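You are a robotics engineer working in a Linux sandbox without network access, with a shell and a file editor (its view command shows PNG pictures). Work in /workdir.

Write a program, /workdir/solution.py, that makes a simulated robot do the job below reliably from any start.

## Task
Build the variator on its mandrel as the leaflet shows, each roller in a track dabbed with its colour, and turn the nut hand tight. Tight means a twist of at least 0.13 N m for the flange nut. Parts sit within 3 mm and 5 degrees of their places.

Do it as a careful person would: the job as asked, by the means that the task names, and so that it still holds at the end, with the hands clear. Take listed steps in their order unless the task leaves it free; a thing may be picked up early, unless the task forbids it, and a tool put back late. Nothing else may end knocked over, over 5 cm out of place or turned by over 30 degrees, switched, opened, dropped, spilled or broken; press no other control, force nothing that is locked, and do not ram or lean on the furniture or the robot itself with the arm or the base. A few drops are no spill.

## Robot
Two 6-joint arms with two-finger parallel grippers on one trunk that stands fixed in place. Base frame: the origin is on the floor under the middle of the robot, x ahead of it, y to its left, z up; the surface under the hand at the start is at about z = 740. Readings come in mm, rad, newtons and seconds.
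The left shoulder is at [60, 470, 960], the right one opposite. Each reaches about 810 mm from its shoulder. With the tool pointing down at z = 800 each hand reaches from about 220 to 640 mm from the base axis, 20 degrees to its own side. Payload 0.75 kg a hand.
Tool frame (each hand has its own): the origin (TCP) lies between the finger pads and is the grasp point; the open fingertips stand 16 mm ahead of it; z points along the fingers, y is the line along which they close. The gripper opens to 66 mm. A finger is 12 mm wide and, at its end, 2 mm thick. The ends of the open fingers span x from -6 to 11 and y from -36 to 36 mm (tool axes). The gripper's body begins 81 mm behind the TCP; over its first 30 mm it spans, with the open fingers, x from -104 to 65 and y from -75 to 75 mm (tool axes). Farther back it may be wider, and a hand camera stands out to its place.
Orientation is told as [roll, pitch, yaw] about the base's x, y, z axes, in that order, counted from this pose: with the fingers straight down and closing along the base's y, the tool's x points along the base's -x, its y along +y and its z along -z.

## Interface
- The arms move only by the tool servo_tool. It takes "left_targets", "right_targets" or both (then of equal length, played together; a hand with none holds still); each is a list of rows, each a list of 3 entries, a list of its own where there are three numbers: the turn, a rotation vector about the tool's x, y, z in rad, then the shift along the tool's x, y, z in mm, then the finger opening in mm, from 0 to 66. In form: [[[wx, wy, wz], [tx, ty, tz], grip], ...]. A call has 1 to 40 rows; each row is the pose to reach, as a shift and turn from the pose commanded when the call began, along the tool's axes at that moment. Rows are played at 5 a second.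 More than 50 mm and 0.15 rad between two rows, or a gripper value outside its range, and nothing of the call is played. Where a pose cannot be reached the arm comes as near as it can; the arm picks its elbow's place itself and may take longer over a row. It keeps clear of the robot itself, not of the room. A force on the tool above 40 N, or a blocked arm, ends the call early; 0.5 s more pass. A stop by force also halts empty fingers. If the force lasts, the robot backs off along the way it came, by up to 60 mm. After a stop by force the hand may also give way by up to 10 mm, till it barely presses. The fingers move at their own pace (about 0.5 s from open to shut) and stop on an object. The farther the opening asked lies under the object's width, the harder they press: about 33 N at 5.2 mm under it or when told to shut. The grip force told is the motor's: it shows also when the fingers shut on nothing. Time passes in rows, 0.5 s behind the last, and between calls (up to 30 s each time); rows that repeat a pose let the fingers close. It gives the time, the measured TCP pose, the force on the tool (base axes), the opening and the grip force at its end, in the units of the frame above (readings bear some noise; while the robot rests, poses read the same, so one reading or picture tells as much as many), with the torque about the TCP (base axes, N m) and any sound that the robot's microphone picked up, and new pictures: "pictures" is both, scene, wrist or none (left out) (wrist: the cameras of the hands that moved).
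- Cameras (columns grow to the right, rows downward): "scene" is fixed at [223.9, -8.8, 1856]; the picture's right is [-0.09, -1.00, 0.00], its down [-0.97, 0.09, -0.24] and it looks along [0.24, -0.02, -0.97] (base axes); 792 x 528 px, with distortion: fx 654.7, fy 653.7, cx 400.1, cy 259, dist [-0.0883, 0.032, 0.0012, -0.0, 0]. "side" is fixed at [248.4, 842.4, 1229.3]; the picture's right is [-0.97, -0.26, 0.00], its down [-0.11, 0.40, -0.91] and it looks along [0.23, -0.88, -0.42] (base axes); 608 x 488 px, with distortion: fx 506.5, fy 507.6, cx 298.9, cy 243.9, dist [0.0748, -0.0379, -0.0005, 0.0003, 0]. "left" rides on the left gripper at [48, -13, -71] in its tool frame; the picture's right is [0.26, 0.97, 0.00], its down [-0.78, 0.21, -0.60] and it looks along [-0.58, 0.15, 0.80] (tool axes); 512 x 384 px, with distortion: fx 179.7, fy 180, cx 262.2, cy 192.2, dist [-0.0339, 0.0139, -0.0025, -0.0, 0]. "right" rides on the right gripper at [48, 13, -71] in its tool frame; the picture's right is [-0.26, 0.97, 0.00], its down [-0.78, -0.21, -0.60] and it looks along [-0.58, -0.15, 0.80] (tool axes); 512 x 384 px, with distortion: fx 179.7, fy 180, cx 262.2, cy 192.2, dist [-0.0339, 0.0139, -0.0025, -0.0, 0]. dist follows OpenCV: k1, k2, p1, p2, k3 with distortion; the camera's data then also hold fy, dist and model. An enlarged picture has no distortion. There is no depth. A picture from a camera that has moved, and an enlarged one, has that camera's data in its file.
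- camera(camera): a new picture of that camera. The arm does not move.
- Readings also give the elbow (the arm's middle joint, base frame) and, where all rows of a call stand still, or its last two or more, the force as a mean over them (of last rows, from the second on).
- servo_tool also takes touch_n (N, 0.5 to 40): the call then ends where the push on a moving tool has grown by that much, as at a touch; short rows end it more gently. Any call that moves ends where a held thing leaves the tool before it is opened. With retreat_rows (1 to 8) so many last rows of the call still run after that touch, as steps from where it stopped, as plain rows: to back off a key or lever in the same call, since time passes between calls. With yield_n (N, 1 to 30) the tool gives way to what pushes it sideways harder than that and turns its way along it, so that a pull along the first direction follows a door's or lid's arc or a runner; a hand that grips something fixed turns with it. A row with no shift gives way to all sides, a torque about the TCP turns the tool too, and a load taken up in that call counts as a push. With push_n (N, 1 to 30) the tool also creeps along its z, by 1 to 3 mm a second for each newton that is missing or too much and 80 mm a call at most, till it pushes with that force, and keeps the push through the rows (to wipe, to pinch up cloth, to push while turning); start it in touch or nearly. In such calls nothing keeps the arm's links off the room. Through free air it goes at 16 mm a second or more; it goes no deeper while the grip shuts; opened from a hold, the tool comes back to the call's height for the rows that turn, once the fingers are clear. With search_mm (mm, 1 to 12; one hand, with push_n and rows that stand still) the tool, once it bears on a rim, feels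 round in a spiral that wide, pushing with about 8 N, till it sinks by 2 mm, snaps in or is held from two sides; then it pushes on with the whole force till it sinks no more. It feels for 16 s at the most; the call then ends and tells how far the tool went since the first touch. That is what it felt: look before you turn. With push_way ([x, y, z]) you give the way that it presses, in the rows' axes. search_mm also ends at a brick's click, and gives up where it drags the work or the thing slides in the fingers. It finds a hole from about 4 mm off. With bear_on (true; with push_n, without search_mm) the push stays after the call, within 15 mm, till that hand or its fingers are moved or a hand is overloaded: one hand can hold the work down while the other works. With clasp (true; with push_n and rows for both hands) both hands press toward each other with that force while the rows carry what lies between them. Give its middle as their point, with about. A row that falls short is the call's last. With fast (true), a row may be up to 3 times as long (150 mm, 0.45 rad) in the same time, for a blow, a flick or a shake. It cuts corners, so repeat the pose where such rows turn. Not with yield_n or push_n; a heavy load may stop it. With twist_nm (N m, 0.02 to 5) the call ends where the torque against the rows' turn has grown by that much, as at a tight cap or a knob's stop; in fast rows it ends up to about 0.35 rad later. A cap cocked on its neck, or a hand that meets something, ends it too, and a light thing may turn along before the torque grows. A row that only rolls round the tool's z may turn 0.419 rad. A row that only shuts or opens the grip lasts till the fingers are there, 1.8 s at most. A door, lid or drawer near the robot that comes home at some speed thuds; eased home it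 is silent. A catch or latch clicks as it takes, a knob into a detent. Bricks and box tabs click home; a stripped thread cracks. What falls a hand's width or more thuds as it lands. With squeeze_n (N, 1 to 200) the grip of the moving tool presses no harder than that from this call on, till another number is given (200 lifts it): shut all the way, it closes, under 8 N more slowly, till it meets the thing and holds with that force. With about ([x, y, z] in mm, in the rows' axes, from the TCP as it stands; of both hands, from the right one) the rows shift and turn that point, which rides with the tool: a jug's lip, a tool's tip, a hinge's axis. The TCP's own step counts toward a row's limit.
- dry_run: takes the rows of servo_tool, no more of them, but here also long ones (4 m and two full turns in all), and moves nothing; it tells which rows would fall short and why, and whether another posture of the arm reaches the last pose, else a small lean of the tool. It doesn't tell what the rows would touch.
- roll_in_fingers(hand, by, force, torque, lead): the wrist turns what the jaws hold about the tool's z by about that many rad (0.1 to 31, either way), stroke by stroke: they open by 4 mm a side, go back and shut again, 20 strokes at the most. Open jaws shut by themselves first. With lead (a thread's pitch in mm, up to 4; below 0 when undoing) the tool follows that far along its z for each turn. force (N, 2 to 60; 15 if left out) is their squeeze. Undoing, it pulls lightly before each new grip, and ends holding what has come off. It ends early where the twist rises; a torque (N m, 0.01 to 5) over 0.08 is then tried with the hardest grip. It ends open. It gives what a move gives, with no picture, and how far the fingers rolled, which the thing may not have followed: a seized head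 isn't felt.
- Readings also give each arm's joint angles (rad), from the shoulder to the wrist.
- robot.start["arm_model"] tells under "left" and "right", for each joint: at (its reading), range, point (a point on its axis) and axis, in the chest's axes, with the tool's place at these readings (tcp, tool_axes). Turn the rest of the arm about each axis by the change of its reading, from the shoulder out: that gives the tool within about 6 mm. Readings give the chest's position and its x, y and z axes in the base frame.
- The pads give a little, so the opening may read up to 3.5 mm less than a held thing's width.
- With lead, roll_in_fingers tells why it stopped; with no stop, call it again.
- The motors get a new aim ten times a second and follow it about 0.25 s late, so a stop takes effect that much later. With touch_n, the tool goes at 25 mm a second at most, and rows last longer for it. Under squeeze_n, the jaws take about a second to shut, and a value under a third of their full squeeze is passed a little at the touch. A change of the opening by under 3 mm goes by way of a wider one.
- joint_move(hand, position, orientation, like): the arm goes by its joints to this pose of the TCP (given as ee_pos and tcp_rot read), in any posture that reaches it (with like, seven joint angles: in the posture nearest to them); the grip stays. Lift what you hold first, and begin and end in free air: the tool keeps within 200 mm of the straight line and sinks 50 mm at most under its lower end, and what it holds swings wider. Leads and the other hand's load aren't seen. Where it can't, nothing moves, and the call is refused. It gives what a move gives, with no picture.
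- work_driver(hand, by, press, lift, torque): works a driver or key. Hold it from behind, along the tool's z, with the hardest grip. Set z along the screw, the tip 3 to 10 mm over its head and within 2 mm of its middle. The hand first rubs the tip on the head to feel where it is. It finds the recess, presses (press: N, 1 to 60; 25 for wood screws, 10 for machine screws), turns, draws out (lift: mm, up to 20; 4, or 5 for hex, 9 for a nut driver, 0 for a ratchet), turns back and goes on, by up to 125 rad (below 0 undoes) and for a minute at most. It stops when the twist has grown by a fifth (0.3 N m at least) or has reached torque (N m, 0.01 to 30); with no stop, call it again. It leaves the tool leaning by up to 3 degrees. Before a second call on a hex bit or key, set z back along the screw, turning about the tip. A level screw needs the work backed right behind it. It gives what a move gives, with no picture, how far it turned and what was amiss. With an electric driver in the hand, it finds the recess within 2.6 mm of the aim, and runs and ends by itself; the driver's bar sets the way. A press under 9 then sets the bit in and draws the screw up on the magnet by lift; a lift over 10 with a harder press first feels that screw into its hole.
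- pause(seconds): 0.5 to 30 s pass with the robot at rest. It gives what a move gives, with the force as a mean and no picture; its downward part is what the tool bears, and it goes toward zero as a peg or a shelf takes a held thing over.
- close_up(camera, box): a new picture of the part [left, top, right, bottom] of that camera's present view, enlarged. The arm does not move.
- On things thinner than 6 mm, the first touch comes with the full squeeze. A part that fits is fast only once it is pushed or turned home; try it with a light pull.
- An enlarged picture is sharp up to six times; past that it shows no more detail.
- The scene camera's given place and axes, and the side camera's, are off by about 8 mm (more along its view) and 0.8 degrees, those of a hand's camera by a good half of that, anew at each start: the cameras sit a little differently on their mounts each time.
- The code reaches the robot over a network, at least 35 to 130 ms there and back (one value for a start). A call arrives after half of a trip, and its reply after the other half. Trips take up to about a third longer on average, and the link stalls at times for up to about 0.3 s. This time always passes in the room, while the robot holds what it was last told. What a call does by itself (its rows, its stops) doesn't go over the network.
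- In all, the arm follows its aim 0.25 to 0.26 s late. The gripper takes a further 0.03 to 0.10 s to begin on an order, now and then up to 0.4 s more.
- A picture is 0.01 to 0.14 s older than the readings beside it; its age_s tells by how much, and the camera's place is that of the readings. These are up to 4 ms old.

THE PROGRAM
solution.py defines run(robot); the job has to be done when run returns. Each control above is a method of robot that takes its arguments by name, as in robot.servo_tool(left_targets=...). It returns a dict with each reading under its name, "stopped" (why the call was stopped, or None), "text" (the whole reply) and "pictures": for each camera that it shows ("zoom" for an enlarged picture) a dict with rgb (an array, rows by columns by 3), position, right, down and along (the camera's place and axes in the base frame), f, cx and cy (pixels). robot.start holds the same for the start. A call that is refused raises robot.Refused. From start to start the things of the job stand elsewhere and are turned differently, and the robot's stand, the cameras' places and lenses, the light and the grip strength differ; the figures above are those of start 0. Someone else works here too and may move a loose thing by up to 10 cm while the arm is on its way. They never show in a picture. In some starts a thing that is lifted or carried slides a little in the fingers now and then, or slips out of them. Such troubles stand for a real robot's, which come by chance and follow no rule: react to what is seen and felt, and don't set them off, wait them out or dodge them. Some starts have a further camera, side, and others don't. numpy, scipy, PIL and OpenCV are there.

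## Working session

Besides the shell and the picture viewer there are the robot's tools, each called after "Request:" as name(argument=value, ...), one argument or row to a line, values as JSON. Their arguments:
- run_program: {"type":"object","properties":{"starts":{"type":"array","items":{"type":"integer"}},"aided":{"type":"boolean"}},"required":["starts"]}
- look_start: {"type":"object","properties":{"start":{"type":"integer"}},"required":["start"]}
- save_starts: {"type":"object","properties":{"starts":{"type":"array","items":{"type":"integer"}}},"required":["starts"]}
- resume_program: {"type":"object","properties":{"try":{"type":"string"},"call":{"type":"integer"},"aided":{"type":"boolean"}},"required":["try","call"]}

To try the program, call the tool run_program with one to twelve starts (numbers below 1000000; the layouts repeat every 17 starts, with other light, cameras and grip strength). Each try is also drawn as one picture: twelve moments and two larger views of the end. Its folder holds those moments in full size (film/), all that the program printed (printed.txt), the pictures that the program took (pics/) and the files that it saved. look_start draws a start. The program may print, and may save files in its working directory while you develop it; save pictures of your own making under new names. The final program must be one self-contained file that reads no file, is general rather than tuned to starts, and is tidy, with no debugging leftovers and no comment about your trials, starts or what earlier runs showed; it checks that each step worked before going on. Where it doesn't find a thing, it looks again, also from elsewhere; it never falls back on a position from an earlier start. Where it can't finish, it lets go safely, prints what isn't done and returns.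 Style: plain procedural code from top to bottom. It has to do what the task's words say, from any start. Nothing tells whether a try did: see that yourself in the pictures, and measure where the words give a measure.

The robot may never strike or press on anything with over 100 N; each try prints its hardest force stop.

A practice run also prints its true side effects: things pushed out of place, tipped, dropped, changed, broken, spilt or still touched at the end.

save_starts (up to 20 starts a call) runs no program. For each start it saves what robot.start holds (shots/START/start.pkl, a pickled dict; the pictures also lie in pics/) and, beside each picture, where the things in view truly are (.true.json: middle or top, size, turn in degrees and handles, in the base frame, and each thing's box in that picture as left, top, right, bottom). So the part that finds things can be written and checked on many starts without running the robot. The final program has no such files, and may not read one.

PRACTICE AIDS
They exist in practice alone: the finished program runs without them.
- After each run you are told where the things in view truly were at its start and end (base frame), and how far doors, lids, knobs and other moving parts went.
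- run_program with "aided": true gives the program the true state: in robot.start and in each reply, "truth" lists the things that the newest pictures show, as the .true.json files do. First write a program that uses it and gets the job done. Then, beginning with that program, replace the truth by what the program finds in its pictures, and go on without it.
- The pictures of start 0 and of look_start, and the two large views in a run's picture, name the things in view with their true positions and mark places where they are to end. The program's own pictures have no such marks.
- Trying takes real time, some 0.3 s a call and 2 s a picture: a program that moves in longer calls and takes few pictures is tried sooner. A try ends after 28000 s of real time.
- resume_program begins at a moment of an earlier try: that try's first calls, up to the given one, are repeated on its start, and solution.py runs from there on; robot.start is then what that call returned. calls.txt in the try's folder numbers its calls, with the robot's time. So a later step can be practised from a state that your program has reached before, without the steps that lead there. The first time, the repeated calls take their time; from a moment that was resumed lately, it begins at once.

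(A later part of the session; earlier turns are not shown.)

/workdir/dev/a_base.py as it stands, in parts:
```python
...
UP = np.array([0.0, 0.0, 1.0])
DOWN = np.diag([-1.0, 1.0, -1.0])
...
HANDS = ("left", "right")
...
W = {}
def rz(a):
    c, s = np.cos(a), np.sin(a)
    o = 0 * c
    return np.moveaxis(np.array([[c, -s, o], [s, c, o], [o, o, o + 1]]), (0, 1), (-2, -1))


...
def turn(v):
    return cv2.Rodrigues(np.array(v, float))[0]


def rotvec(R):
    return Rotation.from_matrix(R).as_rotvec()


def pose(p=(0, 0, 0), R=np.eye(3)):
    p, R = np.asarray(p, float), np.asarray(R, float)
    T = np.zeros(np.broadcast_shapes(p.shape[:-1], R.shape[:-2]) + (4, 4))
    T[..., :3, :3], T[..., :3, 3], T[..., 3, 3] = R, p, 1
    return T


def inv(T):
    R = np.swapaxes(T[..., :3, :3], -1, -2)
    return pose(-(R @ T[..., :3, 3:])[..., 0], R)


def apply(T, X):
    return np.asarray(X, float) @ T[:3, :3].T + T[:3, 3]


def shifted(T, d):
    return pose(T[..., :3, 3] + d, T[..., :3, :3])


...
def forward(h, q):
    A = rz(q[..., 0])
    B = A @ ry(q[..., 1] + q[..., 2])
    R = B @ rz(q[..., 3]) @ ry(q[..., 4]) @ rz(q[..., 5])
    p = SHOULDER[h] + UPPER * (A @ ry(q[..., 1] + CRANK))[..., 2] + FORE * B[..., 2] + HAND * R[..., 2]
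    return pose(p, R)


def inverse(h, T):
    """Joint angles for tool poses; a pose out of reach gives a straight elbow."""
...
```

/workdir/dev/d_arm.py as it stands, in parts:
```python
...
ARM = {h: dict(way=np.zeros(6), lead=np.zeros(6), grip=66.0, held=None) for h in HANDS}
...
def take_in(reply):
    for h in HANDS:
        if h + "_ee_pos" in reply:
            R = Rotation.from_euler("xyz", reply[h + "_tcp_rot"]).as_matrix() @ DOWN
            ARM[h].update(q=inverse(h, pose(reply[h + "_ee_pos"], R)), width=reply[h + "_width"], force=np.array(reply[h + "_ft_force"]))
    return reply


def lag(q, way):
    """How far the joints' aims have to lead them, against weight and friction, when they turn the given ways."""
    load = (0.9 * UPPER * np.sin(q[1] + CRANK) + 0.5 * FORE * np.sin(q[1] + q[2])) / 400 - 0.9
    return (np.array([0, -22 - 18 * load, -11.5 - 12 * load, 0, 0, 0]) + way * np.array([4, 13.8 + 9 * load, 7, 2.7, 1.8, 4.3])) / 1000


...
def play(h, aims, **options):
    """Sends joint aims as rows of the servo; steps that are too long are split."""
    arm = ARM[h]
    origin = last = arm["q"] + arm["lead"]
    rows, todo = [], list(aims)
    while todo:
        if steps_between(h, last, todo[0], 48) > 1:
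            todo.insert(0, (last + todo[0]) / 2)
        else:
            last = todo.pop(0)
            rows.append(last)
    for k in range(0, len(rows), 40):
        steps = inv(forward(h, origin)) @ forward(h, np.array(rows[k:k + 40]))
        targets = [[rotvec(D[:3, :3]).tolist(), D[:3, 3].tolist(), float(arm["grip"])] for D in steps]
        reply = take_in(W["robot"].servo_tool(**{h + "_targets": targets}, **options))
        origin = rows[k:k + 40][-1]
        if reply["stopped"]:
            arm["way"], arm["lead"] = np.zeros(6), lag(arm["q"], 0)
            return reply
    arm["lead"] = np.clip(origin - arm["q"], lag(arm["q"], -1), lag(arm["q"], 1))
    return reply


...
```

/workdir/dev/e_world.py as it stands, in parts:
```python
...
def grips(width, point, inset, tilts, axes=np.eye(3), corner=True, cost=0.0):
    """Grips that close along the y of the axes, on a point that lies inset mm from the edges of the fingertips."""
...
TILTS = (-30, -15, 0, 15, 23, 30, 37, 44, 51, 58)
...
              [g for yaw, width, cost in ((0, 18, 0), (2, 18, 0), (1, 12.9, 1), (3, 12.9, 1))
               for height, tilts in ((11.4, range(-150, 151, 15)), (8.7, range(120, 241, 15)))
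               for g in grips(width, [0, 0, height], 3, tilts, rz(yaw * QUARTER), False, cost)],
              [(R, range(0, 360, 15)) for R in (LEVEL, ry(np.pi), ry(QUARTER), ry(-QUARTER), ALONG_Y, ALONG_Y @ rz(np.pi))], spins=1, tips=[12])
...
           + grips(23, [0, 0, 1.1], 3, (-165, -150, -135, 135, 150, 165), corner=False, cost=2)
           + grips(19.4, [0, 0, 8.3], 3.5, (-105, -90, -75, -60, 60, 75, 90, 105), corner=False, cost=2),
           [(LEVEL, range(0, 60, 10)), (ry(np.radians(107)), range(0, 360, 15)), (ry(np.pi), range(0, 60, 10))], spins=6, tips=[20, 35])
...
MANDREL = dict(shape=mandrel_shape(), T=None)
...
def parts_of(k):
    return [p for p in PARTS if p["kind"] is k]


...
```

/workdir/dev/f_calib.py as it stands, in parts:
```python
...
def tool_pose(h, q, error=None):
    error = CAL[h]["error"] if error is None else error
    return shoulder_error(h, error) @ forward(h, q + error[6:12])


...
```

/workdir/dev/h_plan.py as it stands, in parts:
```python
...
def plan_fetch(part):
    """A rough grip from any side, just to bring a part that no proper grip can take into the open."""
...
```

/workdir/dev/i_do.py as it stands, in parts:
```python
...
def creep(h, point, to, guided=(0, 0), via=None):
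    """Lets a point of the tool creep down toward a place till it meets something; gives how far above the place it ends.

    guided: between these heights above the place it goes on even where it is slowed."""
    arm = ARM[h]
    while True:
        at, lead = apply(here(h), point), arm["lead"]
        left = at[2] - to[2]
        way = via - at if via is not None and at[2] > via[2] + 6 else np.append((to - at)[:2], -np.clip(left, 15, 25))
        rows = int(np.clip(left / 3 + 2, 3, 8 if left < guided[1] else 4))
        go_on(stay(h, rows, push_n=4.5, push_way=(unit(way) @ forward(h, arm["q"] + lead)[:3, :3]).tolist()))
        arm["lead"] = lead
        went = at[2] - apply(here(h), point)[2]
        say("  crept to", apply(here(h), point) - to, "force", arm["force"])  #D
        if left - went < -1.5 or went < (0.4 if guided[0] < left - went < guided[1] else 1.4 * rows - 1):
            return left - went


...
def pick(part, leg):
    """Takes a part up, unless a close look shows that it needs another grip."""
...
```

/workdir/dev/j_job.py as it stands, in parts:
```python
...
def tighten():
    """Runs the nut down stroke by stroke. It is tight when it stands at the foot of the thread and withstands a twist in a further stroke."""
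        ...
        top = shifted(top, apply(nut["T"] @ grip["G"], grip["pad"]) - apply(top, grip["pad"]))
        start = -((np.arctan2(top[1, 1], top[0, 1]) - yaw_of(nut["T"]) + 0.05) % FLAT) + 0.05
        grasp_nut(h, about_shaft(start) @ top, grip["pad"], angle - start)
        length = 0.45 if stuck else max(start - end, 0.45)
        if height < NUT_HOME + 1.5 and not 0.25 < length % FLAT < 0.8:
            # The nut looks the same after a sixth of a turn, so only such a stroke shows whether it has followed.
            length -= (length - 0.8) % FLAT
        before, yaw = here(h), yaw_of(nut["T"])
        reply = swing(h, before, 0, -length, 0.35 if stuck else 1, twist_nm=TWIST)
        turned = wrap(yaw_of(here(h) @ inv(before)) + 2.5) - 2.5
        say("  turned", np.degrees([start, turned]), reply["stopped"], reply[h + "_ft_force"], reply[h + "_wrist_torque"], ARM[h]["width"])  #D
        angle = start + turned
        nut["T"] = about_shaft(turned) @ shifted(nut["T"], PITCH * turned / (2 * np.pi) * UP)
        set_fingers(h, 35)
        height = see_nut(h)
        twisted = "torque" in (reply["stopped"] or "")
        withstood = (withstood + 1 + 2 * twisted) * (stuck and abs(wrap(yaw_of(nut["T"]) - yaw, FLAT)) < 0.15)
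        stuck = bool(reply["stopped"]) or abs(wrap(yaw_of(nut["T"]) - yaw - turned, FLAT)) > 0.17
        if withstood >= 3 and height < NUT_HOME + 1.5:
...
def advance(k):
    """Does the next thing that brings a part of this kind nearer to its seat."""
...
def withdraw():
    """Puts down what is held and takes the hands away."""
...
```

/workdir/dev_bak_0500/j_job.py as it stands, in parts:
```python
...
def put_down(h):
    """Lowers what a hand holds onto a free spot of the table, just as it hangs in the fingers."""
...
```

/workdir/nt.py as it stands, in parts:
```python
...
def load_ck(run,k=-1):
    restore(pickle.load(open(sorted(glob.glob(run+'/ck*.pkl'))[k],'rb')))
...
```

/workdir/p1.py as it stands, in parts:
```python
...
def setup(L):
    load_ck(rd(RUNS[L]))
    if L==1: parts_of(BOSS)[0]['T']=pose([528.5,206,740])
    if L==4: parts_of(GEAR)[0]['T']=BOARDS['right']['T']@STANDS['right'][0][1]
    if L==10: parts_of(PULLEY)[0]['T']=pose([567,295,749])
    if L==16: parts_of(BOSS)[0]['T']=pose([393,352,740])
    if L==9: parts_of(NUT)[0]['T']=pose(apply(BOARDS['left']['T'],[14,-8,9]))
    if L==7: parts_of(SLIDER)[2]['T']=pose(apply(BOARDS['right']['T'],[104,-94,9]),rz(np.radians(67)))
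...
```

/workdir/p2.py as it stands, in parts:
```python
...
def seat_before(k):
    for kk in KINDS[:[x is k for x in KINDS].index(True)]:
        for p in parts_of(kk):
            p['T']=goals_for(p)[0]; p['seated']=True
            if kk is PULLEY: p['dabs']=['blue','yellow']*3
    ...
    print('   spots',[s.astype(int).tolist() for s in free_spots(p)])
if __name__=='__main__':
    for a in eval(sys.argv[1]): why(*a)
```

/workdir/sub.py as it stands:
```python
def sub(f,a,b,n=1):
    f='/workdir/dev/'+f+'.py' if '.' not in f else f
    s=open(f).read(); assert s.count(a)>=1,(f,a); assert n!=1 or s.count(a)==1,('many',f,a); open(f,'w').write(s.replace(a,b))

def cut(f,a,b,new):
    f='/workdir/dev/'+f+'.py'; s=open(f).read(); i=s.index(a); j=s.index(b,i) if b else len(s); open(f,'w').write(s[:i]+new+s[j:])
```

```bash
cd /workdir; cat > ed5.py <<'EOF'
from sub import sub,cut
sub('h_plan','''    holds, X = [], apply(part["T"], part["shape"]["X"])
    for R in rz(np.radians(np.arange(0, 360, 8))):''','''    holds, X = [], apply(part["T"], part["shape"]["X"])
    X = X[X[:, 2] > X[:, 2].max() - 9]
    for R in rz(np.radians(np.arange(0, 360, 5))):''')
sub('h_plan','''            holds += grips(np.ptp(across), (a + b) / 2, 3, TILTS + (48, 55), R, cost=cost)
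''','''            holds += grips(np.ptp(across), (a + b) / 2, 3, TILTS, R, cost=cost)
            holds += grips(np.ptp(across), (a + b) / 2 + UP, 1.5, (40, 44, 47, 49, 51, 53, 55), R, cost=cost + 3)
''')
sub('g_move','(q1 < 1.208)','(q1 < 1.215)')
EOF
python3 ed5.py; ONLY=der,nut python3 p1.py 1 4 9 11 2>&1 | cut -c1-260
```

```text
layout 1
   slider rs(-15>-15 c33) lH(45>-45 c19 l2) turnl-59/-59 rs(45>-45 c28) lH(-30>-30 c13 l2) FETCHr(-55 w21.2 c13 o12 q1 1.195) turnl86/120 rs(-15>-15 c25) lH(-30>-30 c14 l2) [3s]
   ge nut lH(45>45 c15) [0s]
layout 4
   slider rH(25>30 c15 l2) turnl106/106 rH(-30>-30 c16 l2) rs(45>45 c29) lH(-15>-15 c12 l1) [2s]
   ge nut FETCHl(-51 w19.3 c5 o12 q1 1.074) lH(-23>-23 c11) [0s]
layout 9
   slider lH(-30>-30 c13 l2) rs(-15>-15 c28) lH(45>45 c16 l2) turnl87/87 rs(-15>-15 c25 o8) lH(-30>-30 c13 l2) [2s]
   ge nut lH(-30>-30 c14) [0s]
layout 11
   slider lH(-30>-30 c13 l2) FETCHr(-15 w18.1 c0 o12 q1 0.802) rs(-30>48 c27) rH(-30>-30 c13 l2) FETCHr(-37 w13.4 c3 o12 q1 1.118) rs(0>0 c42) ls(-30>48 c28) lH(15>15 c13 l1) [5s]
   ge nut lH(-15>-15 c11) [0s]
```

```bash
cd /workdir; cat > mock.py <<'EOF'
from p2 import *
exec(compile(open('/workdir/dev/j_job.py').read(),'dev/j_job.py','exec'))
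def say(*a): print(*[np.round(x,2) if isinstance(x,(np.ndarray,float)) else x for x in a])
def note(*a,**k): pass
def checkpoint(*a): pass
class Mock:
    Refused=ValueError; t=0; calls=0
    def __init__(s): s.cmd={h:forward(h,ARM[h]['q']+lag(ARM[h]['q'],0)) for h in HANDS}; s.w={h:ARM[h]['width'] for h in HANDS}; s.obj=16.; s.floor=750; s.stop=None
    def servo_tool(s,**k):
        r=dict(stopped=None)
        for h in HANDS:
            rows=k.get(h+'_targets')
            if rows:
                assert len(rows)<=40; last=np.eye(4)
                for w,t,g in rows:
                    D=pose(t,turn(w)); d=inv(last)@D; assert np.linalg.norm(d[:3,3])<=50 and np.linalg.norm(rotvec(d[:3,:3]))<=0.15,d; last=D
                s.t+=0.2*len(rows)+0.5
                if 'twist_nm' in k and s.stop and s.stop(): r['stopped']='torque'; D=np.eye(4)
                s.cmd[h]=s.cmd[h]@D; s.w[h]=max(g,s.obj)
                if 'push_n' in k:
                    way=s.cmd[h][:3,:3]@k['push_way']; room=max(apply(tool_pose(h,ARM[h]['q']),[3.7,0,15])[2]-s.floor,0)
                    s.cmd[h]=shifted(s.cmd[h],way*min(3.1*len(rows)-1.8,room))
            q=inverse(h,s.cmd[h]); q=q-lag(q,ARM[h]['way']); T=forward(h,q)
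            r.update({h+'_ee_pos':T[:3,3],h+'_tcp_rot':Rotation.from_matrix(T[:3,:3]@DOWN.T).as_euler('xyz'),h+'_width':s.w[h],h+'_ft_force':[0,0,0],h+'_wrist_torque':[0,0,0]})
        return r
if __name__=='__main__':
    for run in ('030_start85','030_start93'):
        load_ck(rd(run)); W['tight']=False; R=W['robot']=Mock(); nut=parts_of(NUT)[0]; nut['T'][2,3]=MANDREL['T'][2,3]+131
        see_work=lambda h:None
        see_nut=lambda h: nut['T'][2,3]-MANDREL['T'][2,3]
        R.stop=lambda: see_nut(0)<128.8
        tighten(); print(W['tight'],R.t)
    load_ck(rd('030_start88')); R=W['robot']=Mock(); R.obj=ARM['right']['width']; R.floor=775; p=ARM['right']['held']; p['origin']=np.array([400,0,745.]); p['unseen']=0
    t=time.process_time(); put_down('right'); print(p['T'],p['last'],time.process_time()-t); withdraw() if 0 else None
    setup(11); seat_before(SLIDER); R=W['robot']=Mock(); R.obj=18; R.floor=748
    see_loose=lambda h,p:0
    p=parts_of(SLIDER)[1]; m=plan_fetch(p); pick(p,m); advance(SLIDER); print(p['T'],p['last'])
EOF
python3 mock.py 2>&1 | cut -c1-160
```

```text
TIGHTEN left -101.81 [ 0.69  0.05 -0.72]
Traceback (most recent call last):
  File "/workdir/mock.py", line 32, in <module>
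    tighten(); print(W['tight'],R.t)
    ~~~~~~~^^
  File "dev/j_job.py", line 65, in tighten
    grasp_nut(h, about_shaft(start) @ top, grip["pad"], angle - start)
    ~~~~~~~~~^^^^^^^^^^^^^^^^^^^^^^^^^^^^^^^^^^^^^^^^^^^^^^^^^^^^^^^^^
  File "dev/j_job.py", line 39, in grasp_nut
    descend(h, T, pad, 1.6)
    ~~~~~~~^^^^^^^^^^^^^^^^
  File "dev/i_do.py", line 164, in descend
    say("  settled", miss, ARM[h]["force"])  #D
    ^^^
NameError: name 'say' is not defined. Did you mean: 'ray'?
```

```bash
cd /workdir && cat mock.py && cat build.py && wc -l dev/*.py
```

```text
from p2 import *
exec(compile(open('/workdir/dev/j_job.py').read(),'dev/j_job.py','exec'))
def say(*a): print(*[np.round(x,2) if isinstance(x,(np.ndarray,float)) else x for x in a])
def note(*a,**k): pass
def checkpoint(*a): pass
class Mock:
    Refused=ValueError; t=0; calls=0
    def __init__(s): s.cmd={h:forward(h,ARM[h]['q']+lag(ARM[h]['q'],0)) for h in HANDS}; s.w={h:ARM[h]['width'] for h in HANDS}; s.obj=16.; s.floor=750; s.stop=None
    def servo_tool(s,**k):
        r=dict(stopped=None)
        for h in HANDS:
            rows=k.get(h+'_targets')
            if rows:
                assert len(rows)<=40; last=np.eye(4)
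                for w,t,g in rows:
                    D=pose(t,turn(w)); d=inv(last)@D; assert np.linalg.norm(d[:3,3])<=50 and np.linalg.norm(rotvec(d[:3,:3]))<=0.15,d; last=D
                s.t+=0.2*len(rows)+0.5
                if 'twist_nm' in k and s.stop and s.stop(): r['stopped']='torque'; D=np.eye(4)
                s.cmd[h]=s.cmd[h]@D; s.w[h]=max(g,s.obj)
                if 'push_n' in k:
                    way=s.cmd[h][:3,:3]@k['push_way']; room=max(apply(tool_pose(h,ARM[h]['q']),[3.7,0,15])[2]-s.floor,0)
                    s.cmd[h]=shifted(s.cmd[h],way*min(3.1*len(rows)-1.8,room))
            q=inverse(h,s.cmd[h]); q=q-lag(q,ARM[h]['way']); T=forward(h,q)
            r.update({h+'_ee_pos':T[:3,3],h+'_tcp_rot':Rotation.from_matrix(T[:3,:3]@DOWN.T).as_euler('xyz'),h+'_width':s.w[h],h+'_ft_force':[0,0,0],h+'_wrist_torque':[0,0,0]})
        return r
if __name__=='__main__':
    for run in ('030_start85','030_start93'):
        load_ck(rd(run)); W['tight']=False; R=W['robot']=Mock(); nut=parts_of(NUT)[0]; nut['T'][2,3]=MANDREL['T'][2,3]+131
        see_work=lambda h:None
        see_nut=lambda h: nut['T'][2,3]-MANDREL['T'][2,3]
        R.stop=lambda: see_nut(0)<128.8
        tighten(); print(W['tight'],R.t)
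    load_ck(rd('030_start88')); R=W['robot']=Mock(); R.obj=ARM['right']['width']; R.floor=775; p=ARM['right']['held']; p['origin']=np.array([400,0,745.]); p['unseen']=0
    t=time.process_time(); put_down('right'); print(p['T'],p['last'],time.process_time()-t); withdraw() if 0 else None
    setup(11); seat_before(SLIDER); R=W['robot']=Mock(); R.obj=18; R.floor=748
    see_loose=lambda h,p:0
    p=parts_of(SLIDER)[1]; m=plan_fetch(p); pick(p,m); advance(SLIDER); print(p['T'],p['last'])
import sys,os
F=['a_base','b_shape','c_fit','e_parts','e_world','d_arm','f_calib','g_move','g_survey','h_find','h_plan','i_do','j_job']
final='final' in sys.argv
s=''.join(open(f'/workdir/dev/{f}.py').read() for f in F+([] if final else ['z_log'])+['k_run'] if os.path.exists(f'/workdir/dev/{f}.py'))
if final: s=''.join(l for l in s.splitlines(True) if not l.rstrip().endswith('#D'))
for a in sys.argv[1:]:
    if a.endswith('.py'): s+='\n\n'+open(a).read()
open('/workdir/solution.py','w').write(s)
compile(s,'solution.py','exec'); print(len(s.splitlines()),'lines')
    87 dev/a_base.py
    97 dev/b_shape.py
   193 dev/c_fit.py
    85 dev/d_arm.py
   112 dev/e_parts.py
   122 dev/e_world.py
   132 dev/f_calib.py
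   183 dev/g_move.py
   135 dev/g_survey.py
   179 dev/h_find.py
   244 dev/h_plan.py
   325 dev/i_do.py
   202 dev/j_job.py
    20 dev/k_run.py
    76 dev/z_log.py
  2192 total
```

```bash
cd /workdir && cat dev/a_base.py dev/b_shape.py dev/e_parts.py dev/e_world.py
```

```text
import numpy as np
import cv2
from scipy.optimize import lsq_linear
from scipy.spatial.transform import Rotation

cv2.setNumThreads(1)
UP = np.array([0.0, 0.0, 1.0])
DOWN = np.diag([-1.0, 1.0, -1.0])
TABLE = 740.0
HANDS = ("left", "right")
SHOULDER = {"left": np.array([60.0, 470.0, 960.0]), "right": np.array([60.0, -470.0, 960.0])}
SIGN = {"left": np.array([-1, 1, 1, -1, 1, -1]), "right": np.ones(6)}
UPPER, CRANK, FORE, HAND = 305.85, 0.19595, 300.0, 199.75
W = {}


def rz(a):
    c, s = np.cos(a), np.sin(a)
    o = 0 * c
    return np.moveaxis(np.array([[c, -s, o], [s, c, o], [o, o, o + 1]]), (0, 1), (-2, -1))


def ry(a):
    c, s = np.cos(a), np.sin(a)
    o = 0 * c
    return np.moveaxis(np.array([[c, o, s], [o, o + 1, o], [-s, o, c]]), (0, 1), (-2, -1))


def turn(v):
    return cv2.Rodrigues(np.array(v, float))[0]


def rotvec(R):
    return Rotation.from_matrix(R).as_rotvec()


def pose(p=(0, 0, 0), R=np.eye(3)):
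    p, R = np.asarray(p, float), np.asarray(R, float)
    T = np.zeros(np.broadcast_shapes(p.shape[:-1], R.shape[:-2]) + (4, 4))
    T[..., :3, :3], T[..., :3, 3], T[..., 3, 3] = R, p, 1
    return T


def inv(T):
    R = np.swapaxes(T[..., :3, :3], -1, -2)
    return pose(-(R @ T[..., :3, 3:])[..., 0], R)


def apply(T, X):
    return np.asarray(X, float) @ T[:3, :3].T + T[:3, 3]


def shifted(T, d):
    return pose(T[..., :3, 3] + d, T[..., :3, :3])


def unit(v):
    return v / (np.linalg.norm(v, axis=-1, keepdims=True) + 1e-12)


def wrap(a, period=2 * np.pi):
    return (a + period / 2) % period - period / 2


def tool_axes(yaw, tilt):
    """Fingers down, turned by yaw, their tips then swung by tilt away from the hand camera."""
    return rz(yaw) @ ry(-tilt) @ DOWN


def forward(h, q):
    A = rz(q[..., 0])
    B = A @ ry(q[..., 1] + q[..., 2])
    R = B @ rz(q[..., 3]) @ ry(q[..., 4]) @ rz(q[..., 5])
    p = SHOULDER[h] + UPPER * (A @ ry(q[..., 1] + CRANK))[..., 2] + FORE * B[..., 2] + HAND * R[..., 2]
    return pose(p, R)


def inverse(h, T):
    """Joint angles for tool poses; a pose out of reach gives a straight elbow."""
    w = T[..., :3, 3] - HAND * T[..., :3, 2] - SHOULDER[h]
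    r = np.hypot(w[..., 0], w[..., 1])
    bend = np.arccos(np.clip((r * r + w[..., 2] ** 2 - UPPER ** 2 - FORE ** 2) / (2 * UPPER * FORE), -1, 1))
    q0 = np.arctan2(w[..., 1], w[..., 0])
    q1 = np.arctan2(r, w[..., 2]) - np.arctan2(FORE * np.sin(bend), UPPER + FORE * np.cos(bend)) - CRANK
    M = np.swapaxes(rz(q0) @ ry(q1 + bend + CRANK), -1, -2) @ T[..., :3, :3]
    return np.stack([q0, q1, bend + CRANK, np.arctan2(M[..., 1, 2], M[..., 0, 2]),
                     np.arccos(np.clip(M[..., 2, 2], -1, 1)), np.arctan2(M[..., 2, 1], -M[..., 2, 0])], -1)


# ---------------------------------------------------------------- shapes

BLOCK_EDGES = np.array([(0, 1), (1, 2), (2, 3), (3, 0), (4, 5), (5, 6), (6, 7), (7, 4), (0, 4), (1, 5), (2, 6), (3, 7)])
BLOCK_FACES = np.array([(0, 1, 2), (4, 5, 6), (0, 1, 5), (1, 2, 6), (2, 3, 7), (3, 0, 4)])


def block(x0, x1, y0, y1, z0, z1, yaw=0.0):
    """The eight corners of a box, lower four first, turned about z."""
    return np.array([(x, y, z) for z in (z0, z1) for x, y in ((x0, y0), (x1, y0), (x1, y1), (x0, y1))], float) @ rz(yaw).T


def outline(points, closed=True):
    points = np.array(points, float)
    return [(points[k - 1], points[k]) for k in range(0 if closed else 1, len(points))]


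def shape(tubes=(), blocks=(), circles=(), sides=(), lines=(), step=1.0):
    """A solid (tubes and convex blocks) with points along the edges that show in a picture.

    tubes: inner radius, outer radius, z0, z1[, x, y]; circles: radius, z[, x, y[, first and last angle]];
    sides: radius, z0, z1[, x, y] of round walls, whose outlines depend on the view; lines: pairs of points."""
    X, D, S = [np.zeros((0, 3))], [np.zeros((0, 3))], [np.zeros((0, 4))]
    for c in circles:
        r, z, x, y, a0, a1 = tuple(c) + (0, 0, 0, 0, 0, 2 * np.pi)[len(c):]
        n = max(6, round((a1 - a0) * round(r) / step))
        a = a0 + (a1 - a0) * (np.arange(n) + 0.5) / n
        X.append(np.stack([x + r * np.cos(a), y + r * np.sin(a), z + 0 * a], 1))
        D.append(np.stack([-np.sin(a), np.cos(a), 0 * a], 1))
    for a, b in lines:
        a, b = np.array(a, float), np.array(b, float)
        n = max(1, round(round(np.linalg.norm(b - a)) / step))
        X.append(a + np.outer((np.arange(n) + 0.5) / n, b - a))
        D.append(np.tile(unit(b - a), (n, 1)))
    for s in sides:
        r, z0, z1, x, y = (tuple(s) + (0, 0))[:5]
        n = max(1, round(round(z1 - z0) / step))
        S += [[(x, y, z0 + (z1 - z0) * (k + 0.5) / n, r * sign) for k in range(n) for sign in (-1, 1)]]
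    corners = np.array(blocks, float).reshape(-1, 8, 3)
    F = corners[:, BLOCK_FACES]
    normal = unit(np.cross(F[:, :, 1] - F[:, :, 0], F[:, :, 2] - F[:, :, 0]))
    normal *= np.sign(((F[:, :, 0] - corners.mean(1)[:, None]) * normal).sum(2))[..., None]
    tubes = np.array([(tuple(t) + (0, 0))[:6] for t in tubes], float).reshape(-1, 6)
    a = np.arange(24) * np.pi / 12
    hull = np.vstack([corners.reshape(-1, 3)] + [np.stack([x + r * np.cos(a), y + r * np.sin(a), z + 0 * a], 1)
                                                 for _, r, z0, z1, x, y in tubes for z in (z0, z1)])
    middle = (hull.min(0) + hull.max(0)) / 2
    return dict(X=np.vstack(X), D=np.vstack(D), step=step, sides=np.vstack(S), tubes=tubes, normal=normal,
                offset=(normal * F[:, :, 0]).sum(2), hull=hull, middle=middle, half=hull.max(0) - middle,
                radius=np.linalg.norm(hull - middle, axis=1).max())


def distance(m, X):
    """How far points lie outside a shape (below zero inside), in the shape's frame."""
    d = np.full(len(X), 1e3)
    for r0, r1, z0, z1, x, y in m["tubes"]:
        r = np.hypot(X[:, 0] - x, X[:, 1] - y)
        a = np.maximum(r - r1, r0 - r) if r0 else r - r1
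        b = np.maximum(z0 - X[:, 2], X[:, 2] - z1)
        d = np.minimum(d, np.where((a > 0) & (b > 0), np.hypot(a, b), np.maximum(a, b)))
    for normal, offset in zip(m["normal"], m["offset"]):
        d = np.minimum(d, (normal @ X.T - offset[:, None]).max(0))
    return d


def hidden(m, X, eye, shrink=0.15):
    """Which points the shape hides from the eye, both given in the shape's frame."""
    V = unit(eye - X) + 1e-9
    far = np.linalg.norm(eye - X, axis=1)
    out = np.zeros(len(X), bool)
    a = V[:, 0] ** 2 + V[:, 1] ** 2
    for r0, r1, z0, z1, x, y in m["tubes"]:
        px, py = X[:, 0] - x, X[:, 1] - y
        mid = -(px * V[:, 0] + py * V[:, 1]) / a
        miss = (px + mid * V[:, 0]) ** 2 + (py + mid * V[:, 1]) ** 2
        outer = np.sqrt(np.maximum((r1 - shrink) ** 2 - miss, 0) / a)
        inner = np.sqrt(np.maximum((r0 + shrink) ** 2 * (r0 > 0) - miss, 0) / a)
        ta, tb = (z0 + shrink - X[:, 2]) / V[:, 2], (z1 - shrink - X[:, 2]) / V[:, 2]
        t0 = np.maximum(np.maximum(np.minimum(ta, tb), mid - outer), 0)
        t1 = np.minimum(np.minimum(np.maximum(ta, tb), mid + outer), far)
        out |= (t1 > t0) & ((t0 < mid - inner) | (t1 > mid + inner))
    if len(m["normal"]):
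        rate = m["normal"] @ V.T
        t = (m["offset"][..., None] - shrink - m["normal"] @ X.T) / rate
        t0 = np.where(rate < 0, t, 0).max(1).clip(0)
        out |= (np.minimum(np.where(rate > 0, t, 1e9).min(1), far) > t0).any(0)
    return out


def edge_points(m, eye):
    """All edge points of a shape with their directions, the outlines of its round walls included."""
    s = m["sides"]
    v = eye[:2] - s[:, :2]
    a = np.arctan2(v[:, 1], v[:, 0]) + np.sign(s[:, 3]) * np.arccos(np.minimum(np.abs(s[:, 3]) / np.hypot(*v.T), 1))
    walls = s[:, :3] + np.abs(s[:, 3:]) * np.stack([np.cos(a), np.sin(a), 0 * a], 1)
    return np.vstack([m["X"], walls]), np.vstack([m["D"], np.tile(UP, (len(s), 1))])


# ---------------------------------------------------------------- the parts, in mm, each standing on its origin

THIRD = 2 * np.pi / 3
TRACKS = np.pi / 6 + np.arange(6) * np.pi / 3
DAB = np.array([45.96, 0.0, 25.15])


def mandrel_shape():
    base = block(-75, 75, -65, 65, 2.9, 14.9)
    cone = [(0, r, 49, 62.9 - 0.214 * r) for r in (15, 22, 30, 40, 50)]
    return shape(tubes=[(0, 59.16, 47.86, 50.29), (0, 48, 26, 48), (0, 7, 52, 123.9), (0, 5.6, 122, 136.6)] + cone, blocks=[base],
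                 lines=base[BLOCK_EDGES], circles=[(59.16, 50.29), (59.16, 47.86), (7, 60.7), (4.8, 137.5)],
                 sides=[(7, 62, 122), (5.87, 126, 136)], step=2)


def pulley_shape():
    blocks = [block(42.6, 52.9, -1.9, 1.9, 15, 45.3, k * THIRD) for k in range(3)]
    lines = [e for b in blocks for e in b[BLOCK_EDGES[[4, 5, 6, 7, 8, 11]]]]
    a = np.arange(12) * np.pi / 6
    dab = DAB + 4.68 * np.stack([0.736 * np.cos(a), np.sin(a), 0.677 * np.cos(a)], 1)
    for yaw in TRACKS:
        walls = [block(18.2, 49, 7.7 * s, 9.9 * s, 8, 22.2, yaw) for s in (-1, 1)]
        stop = block(16.2, 20.4, -7.5, 7.5, 8, 22.2, yaw)
        ramp = block(34.2, 51.9, -7.5, 7.5, 8, 14.0, yaw)
        ramp[[5, 6], 2] = 30.3
        blocks += walls + [stop, ramp]
        lines += outline(dab @ rz(yaw).T) + list(stop[BLOCK_EDGES[[5]]]) + list(ramp[BLOCK_EDGES[[4, 5, 6]]])
        lines += [e for b in walls for e in b[BLOCK_EDGES[[4, 6]]]]
    return shape(tubes=[(52.1, 55.4, 12, 36.26), (40, 59, 11, 13.7), (12.35, 16.45, 0, 33.3), (16, 40, 6, 13.7)], blocks=blocks, lines=lines,
                 circles=[(52.1, 36.26), (55.4, 36.26), (59, 11), (59, 13.7), (55.4, 13.7), (12.35, 33.3), (16.45, 33.3)],
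                 sides=[(55.4, 14, 36), (16.45, 22, 33)], step=2)


def plate_shape():
    gap = np.arcsin(6.66 / 50)
    a = np.linspace(gap, THIRD - gap, 7)
    outer = 50 * np.stack([np.cos(a), np.sin(a)], 1)
    inner = np.vstack([[36, 6.66], 0.72 * outer[1:-1], rz(THIRD)[:2, :2] @ [36, -6.66]])
    blocks, lines, circles = [], [], [(14.92, 18), (14.92, 10.24), (8.08, 18)]
    for k in range(3):
        R = rz(k * THIRD).T
        blocks += [np.array([(*u, z) for z in (0, 2.5) for u in (inner[i], outer[i], outer[i + 1], inner[i + 1])]) @ R for i in range(6)]
        for z in (0.1, 2.5):
            lines += outline(np.array([(49.55, 6.66, z), (38.87, 6.66, z), (38.87, -6.66, z), (49.55, -6.66, z)]) @ R, False)
            circles.append((50, z, 0, 0, k * THIRD + gap, (k + 1) * THIRD - gap))
    return shape(tubes=[(7.3, 14.92, 7.7, 18), (28, 38.87, 0, 2.5), (20, 29, 2, 5), (14, 22, 4, 7.5), (12, 17, 7, 9.5)],
                 blocks=blocks, lines=lines, circles=circles, sides=[(14.92, 10.5, 17.5)], step=1.5)


def ring_shape(bore, radius, height):
    return shape(tubes=[(bore, radius, 0, height)], circles=[(r, z) for r in (bore, radius) for z in (0, height)], step=1.2)


def boss_shape():
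    return shape(tubes=[(7.35, 12, 0.9, 45.1), (8.2, 11.2, 0, 46)], sides=[(12, 1, 45)], step=1.2,
                 circles=[(r, 23 + s * z) for s in (-1, 1) for r, z in ((12.04, 22.1), (7.35, 22.1), (11.2, 23), (8.2, 23))])


def gear_shape():
    tooth = np.array([(19.05, -1.9), (21, -0.9), (21, 0.9), (19.05, 1.9)])
    lines = [e for k in range(22) for e in outline(np.insert(tooth, 2, 6.45, 1) @ rz(k * np.pi / 11).T, False)]
    return shape(tubes=[(7.4, 20, 0.5, 6.4), (8.2, 18.6, 0, 7)], lines=lines, circles=[(7.4, 6.2), (8.2, 7), (7.4, 0.8)], step=1.5)


def nut_shape():
    corners = [9.815 * rz(np.pi / 6 + k * np.pi / 3)[:, 0] for k in range(6)]
    low, high = np.add(corners, 2.6 * UP), np.add(corners, 12.3 * UP)
    return shape(tubes=[(6.4, 11.5, 0, 2), (6.4, 7.8, 12, 12.9)], blocks=[block(6.4, 8.5, -4.9, 4.9, 2, 12.3, k * np.pi / 3) for k in range(6)],
                 circles=[(11.5, 0), (11.5, 2), (6.4, 12.9), (6.4, 0)], lines=outline(high) + list(zip(low, high)))


def roller_shape():
    return shape(tubes=[(3.41, 9, -6.3, 6.3), (3.41, 8.3, -7, 7)], sides=[(9, -6, 6)],
                 circles=[(r, s * z) for s in (-1, 1) for r, z in ((8.3, 7), (6.42, 7), (3.41, 7))])


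def slider_shape():
    blocks, lines = [], []
    for back, half, z0, z1 in ((-4.43, 6, 0, 7.45), (-6.4, 9, 7.45, 15)):
        rim = np.array([(back, -half), (6.5, -half), (6.5, -2.65), (-2.1, -2.65), (-2.1, 2.65), (6.5, 2.65), (6.5, half), (back, half)])
        low, high = np.insert(rim, 2, z0, 1), np.insert(rim, 2, z1, 1)
        lines += list(zip(low, high)) + (outline(high) + outline(low[[5, 6, 7, 0, 1, 2]], False) if z0 else outline(low))
        blocks += [block(back, -2.1, -half, half, z0, z1), block(back, 6.5, 2.65, half, z0, z1), block(back, 6.5, -half, -2.65, z0, z1)]
    return shape(blocks=blocks, lines=lines)


def finger_corners(width, length):
    return [np.array([(x, side * (width / 2 + y), 15.19 - s) for s in (0, length) for x, y in (
        (-1.26 - 0.369 * s, 0.105 * s - 0.09), (8.74 + 0.192 * s, 0.105 * s - 0.09),
        (8.74 + 0.192 * s, 1.65 + 0.456 * s), (-1.26 - 0.369 * s, 1.65 + 0.456 * s))]) for side in (-1, 1)]


def fingers_shape(width):
    lines = [e for b in finger_corners(width, 38) for e in b[BLOCK_EDGES[[0, 1, 2, 3, 8, 9, 10]]]]
    return shape(blocks=finger_corners(width, 85), lines=lines, step=1.5)


def board_shape(pegs):
    top = block(-140, 140, -110, 110, 0, 9)
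    return shape(tubes=[(0, r, 9, z, x, y) for x, y, r, z in pegs], blocks=[top], lines=top[BLOCK_EDGES[4:8]], step=4)


def leaflet_shape():
    solid = block(0, 190, -209, 209, 0, 290)
    solid[[4, 7], 0] = 150
    return shape(blocks=[solid], step=3, lines=outline([(14, -210, 22), (0, -210, 2), (0, 210, 2), (14, 210, 22)], False))


def robot_shape():
    return shape(blocks=[block(-150, 195, -650, 650, 780, 845)], tubes=[(0, 90, 840, 1010, 60, y) for y in (-470, 470)])


# ---------------------------------------------------------------- how each kind of part lies, is held and is seated

def grips(width, point, inset, tilts, axes=np.eye(3), corner=True, cost=0.0):
    """Grips that close along the y of the axes, on a point that lies inset mm from the edges of the fingertips."""
    out = []
    for tilt in np.radians(tilts):
        pad = np.array([3.74 + corner * (5 - inset) * np.clip(tilt / 0.26, -1, 1), 0, 15.19 - inset])
        R = axes @ tool_axes(0, tilt)
        out.append(dict(G=pose(point - R @ pad, R), width=width, pad=pad, cost=cost))
    return out


def kind(name, m, seat, mouth, drop, holds, rests=((np.eye(3), [0]),), spins=24, flips=False, tips=(), leans=0):
    """seat, mouth: its heights on the mandrel when home and where it starts to enter; drop: from how far it finds its seat by itself;
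    rests: the turns on which it can lie, each with the yaws that look different; tips: how far off level it may be let go;
    leans: how far off level it may lie."""
    same = pose(R=rz(np.arange(spins) * 2 * np.pi / spins))
    if flips:
        same = np.concatenate([same, same @ pose(2 * m["middle"], np.diag([1, -1, -1]))])
    return dict(name=name, shape=m, seat=seat, mouth=mouth, drop=drop, grips=[dict(g, G=S @ g["G"]) for g in holds for S in same],
                rests=rests, same=same, round=spins == 24, tips=np.radians(tips), leans=np.radians(leans))


def hub_grips(width, height, inset):
    return [g for yaw in np.radians(np.arange(0, 120, 15)) for g in grips(width, [0, 0, height], inset, TILTS, rz(yaw))]


def thin_grips(radius, height):
    return grips(2 * radius, [0, 0, height / 2], 3, TILTS) + grips(2 * radius, [0, 0, height - 0.4], 1.1, TILTS, cost=3)


TILTS = (-30, -15, 0, 15, 23, 30, 37, 44, 51, 58)
LEVEL, QUARTER = np.eye(3), np.pi / 2
ALONG_Y = np.array([[-1.0, 0, 0], [0, 0, 1], [0, 1, 0]])
SHIM = kind("copper shim", ring_shape(7.95, 16.5, 2), 60.7, 137.5, 10, thin_grips(16.5, 2))
BOSS = kind("boss", boss_shape(), 62.7, 137.5, 6, grips(24, [0, 0, 32], 4.5, TILTS + (-60, -52, -45, 90)),
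            [(LEVEL, [0]), (ALONG_Y, range(0, 180, 10))], flips=True, tips=[8])
RING = kind("red ring", ring_shape(12.63, 16.5, 3.5), 62.7, 108.7, 9, thin_grips(16.5, 3.5))
PULLEY = kind("sliding pulley face", pulley_shape(), 66.2, 108.7, 6, hub_grips(32.9, 28.8, 3.5), [(LEVEL, range(0, 120, 8))], spins=3, leans=15)
ROLLER = kind("roller", roller_shape(), 89.2, 96.5, 5.5,
              grips(14, [0, 0, 0], -1, [0], ALONG_Y, False) + grips(18, [0, 0, 0], 3, (-45, 45), cost=3),
              [(ALONG_Y, range(0, 180, 15)), (LEVEL, [0])], flips=True)
PLATE = kind("ramp plate", plate_shape(), 101, 129.8, 16, hub_grips(29.84, 15.2, 3), [(LEVEL, range(0, 120, 8))], spins=3, leans=8)
SLIDER = kind("nylon slider", slider_shape(), 96.1, 111.5, 3.2,
              [g for yaw, width, cost in ((0, 18, 0), (2, 18, 0), (1, 12.9, 1), (3, 12.9, 1))
               for height, tilts in ((11.4, range(-150, 151, 15)), (8.7, range(120, 241, 15)))
               for g in grips(width, [0, 0, height], 3, tilts, rz(yaw * QUARTER), False, cost)],
              [(R, range(0, 360, 15)) for R in (LEVEL, ry(np.pi), ry(QUARTER), ry(-QUARTER), ALONG_Y, ALONG_Y @ rz(np.pi))], spins=1, tips=[12])
GEAR = kind("starter gear", gear_shape(), 119, 137.5, 6, grips(41.7, [0, 0, 4.8], 3, TILTS), [(LEVEL, (0, 4, 8, 12))], spins=22)
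WASHER = kind("washer", ring_shape(6.8, 12.5, 2.5), 126, 137.5, 6, thin_grips(12.5, 2.5))
NUT = kind("flange nut", nut_shape(), 136.9, 140, 2.5,
           grips(17, [0, 0, 8.3], 3.5, TILTS + (-45,), rz(QUARTER))
           + grips(23, [0, 0, 1.1], 3, (-165, -150, -135, 135, 150, 165), corner=False, cost=2)
           + grips(19.4, [0, 0, 8.3], 3.5, (-105, -90, -75, -60, 60, 75, 90, 105), corner=False, cost=2),
           [(LEVEL, range(0, 60, 10)), (ry(np.radians(107)), range(0, 360, 15)), (ry(np.pi), range(0, 60, 10))], spins=6, tips=[20, 35])
KINDS = [SHIM, BOSS, RING, PULLEY, ROLLER, PLATE, SLIDER, GEAR, WASHER, NUT]
RIM_GRIPS = [g for a in np.radians(np.arange(0, 360, 15)) for side in (-QUARTER, QUARTER)
             for g in grips(3.3, rz(a) @ [53.75, 0, 33.6], 2.5, TILTS, rz(a + side))]

SPANNER_GRIPS = [g for a in np.radians(np.arange(0, 360, 10)) for g in grips(17, [0, 0, 9.4], 3.5, TILTS, rz(a))]

# Where the boards keep their parts, in the boards' frames.
STANDS = dict(left=[(SHIM, pose([-100, 70, 17])), (RING, pose([-100, -70, 17.2]))],
              right=[(GEAR, pose([45.2, -68, 15])), (WASHER, pose([106, -68, 16.5]))]
              + [(ROLLER, pose([x, y, 18], ALONG_Y)) for x in (-104.6, -59.6) for y in (70.1, 22.1, -25.9)])
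# The boards' pegs and pockets: x, y, radius and the height of the top.
PEGS = dict(left=[(-100, 70, 11, 17), (-100, -70, 14, 17), (-100, 0, 5.7, 21), (-30, 75.5, 5, 15), (30, -25, 11, 23)],
            right=[(45.2, -68, 12, 15), (106, -68, 9, 16), (42, 42, 6, 29), (-105, -76, 14, 14), (-60, -76, 14, 14), (-15, -76, 14, 14)]
            + [(x, y, 11, 12) for x in (-104.6, -59.6) for y in (70.1, 22.1, -25.9)])

# A thing whose place is not known has no pose T.
MANDREL = dict(shape=mandrel_shape(), T=None)
LEAFLET = dict(shape=leaflet_shape(), T=None)
BOARDS = {h: dict(shape=board_shape(PEGS[h]), T=None) for h in HANDS}
PARTS = [dict(kind=k, shape=k["shape"], T=None, colour=None, seated=False, last=None, goal=None)
         for k, count in zip(KINDS, (1, 1, 1, 1, 6, 1, 3, 1, 1, 1)) for _ in range(count)]
THINGS = [dict(shape=robot_shape(), T=np.eye(4)), MANDREL, LEAFLET, *BOARDS.values(), *PARTS]


def is_any(thing, *things):
    return any(thing is t for t in things)


def parts_of(k):
    return [p for p in PARTS if p["kind"] is k]


def middle_of(thing):
    return apply(thing["T"], thing["shape"]["middle"])


def others(*but):
    """The shapes and poses of all known things but these."""
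    return [(t["shape"], t["T"]) for t in THINGS if t["T"] is not None and not is_any(t, *but)]


def gaps(X, solids, most=25.0, floor=True):
    """How far each point lies from the solids and the table, up to most."""
    d = np.minimum(X[:, 2] - TABLE, most) if floor else np.full(len(X), float(most))
    for m, T in solids:
        Y = (X - T[:3, 3]) @ T[:3, :3]
        near = np.flatnonzero((np.abs(Y - m["middle"]) < m["half"] + most).all(1))
        if len(near):
            d[near] = np.minimum(d[near], distance(m, Y[near]))
    return d


def ground(X):
    """The height of the table or board under each point."""
    z = np.full(len(X), TABLE)
    for board in BOARDS.values():
        if board["T"] is not None:
            z[(np.abs(apply(inv(board["T"]), X)[:, :2]) < [140, 110]).all(1)] = TABLE + 9
    return z


def resting(m, R, X):
    """The pose of a shape, turned by R, that lies on the ground with its middle over X."""
    points = (m["hull"] - m["middle"]) @ R.T + [X[0], X[1], 0]
    return pose([X[0], X[1], (ground(points) - points[:, 2]).max()] - R @ m["middle"], R)
```

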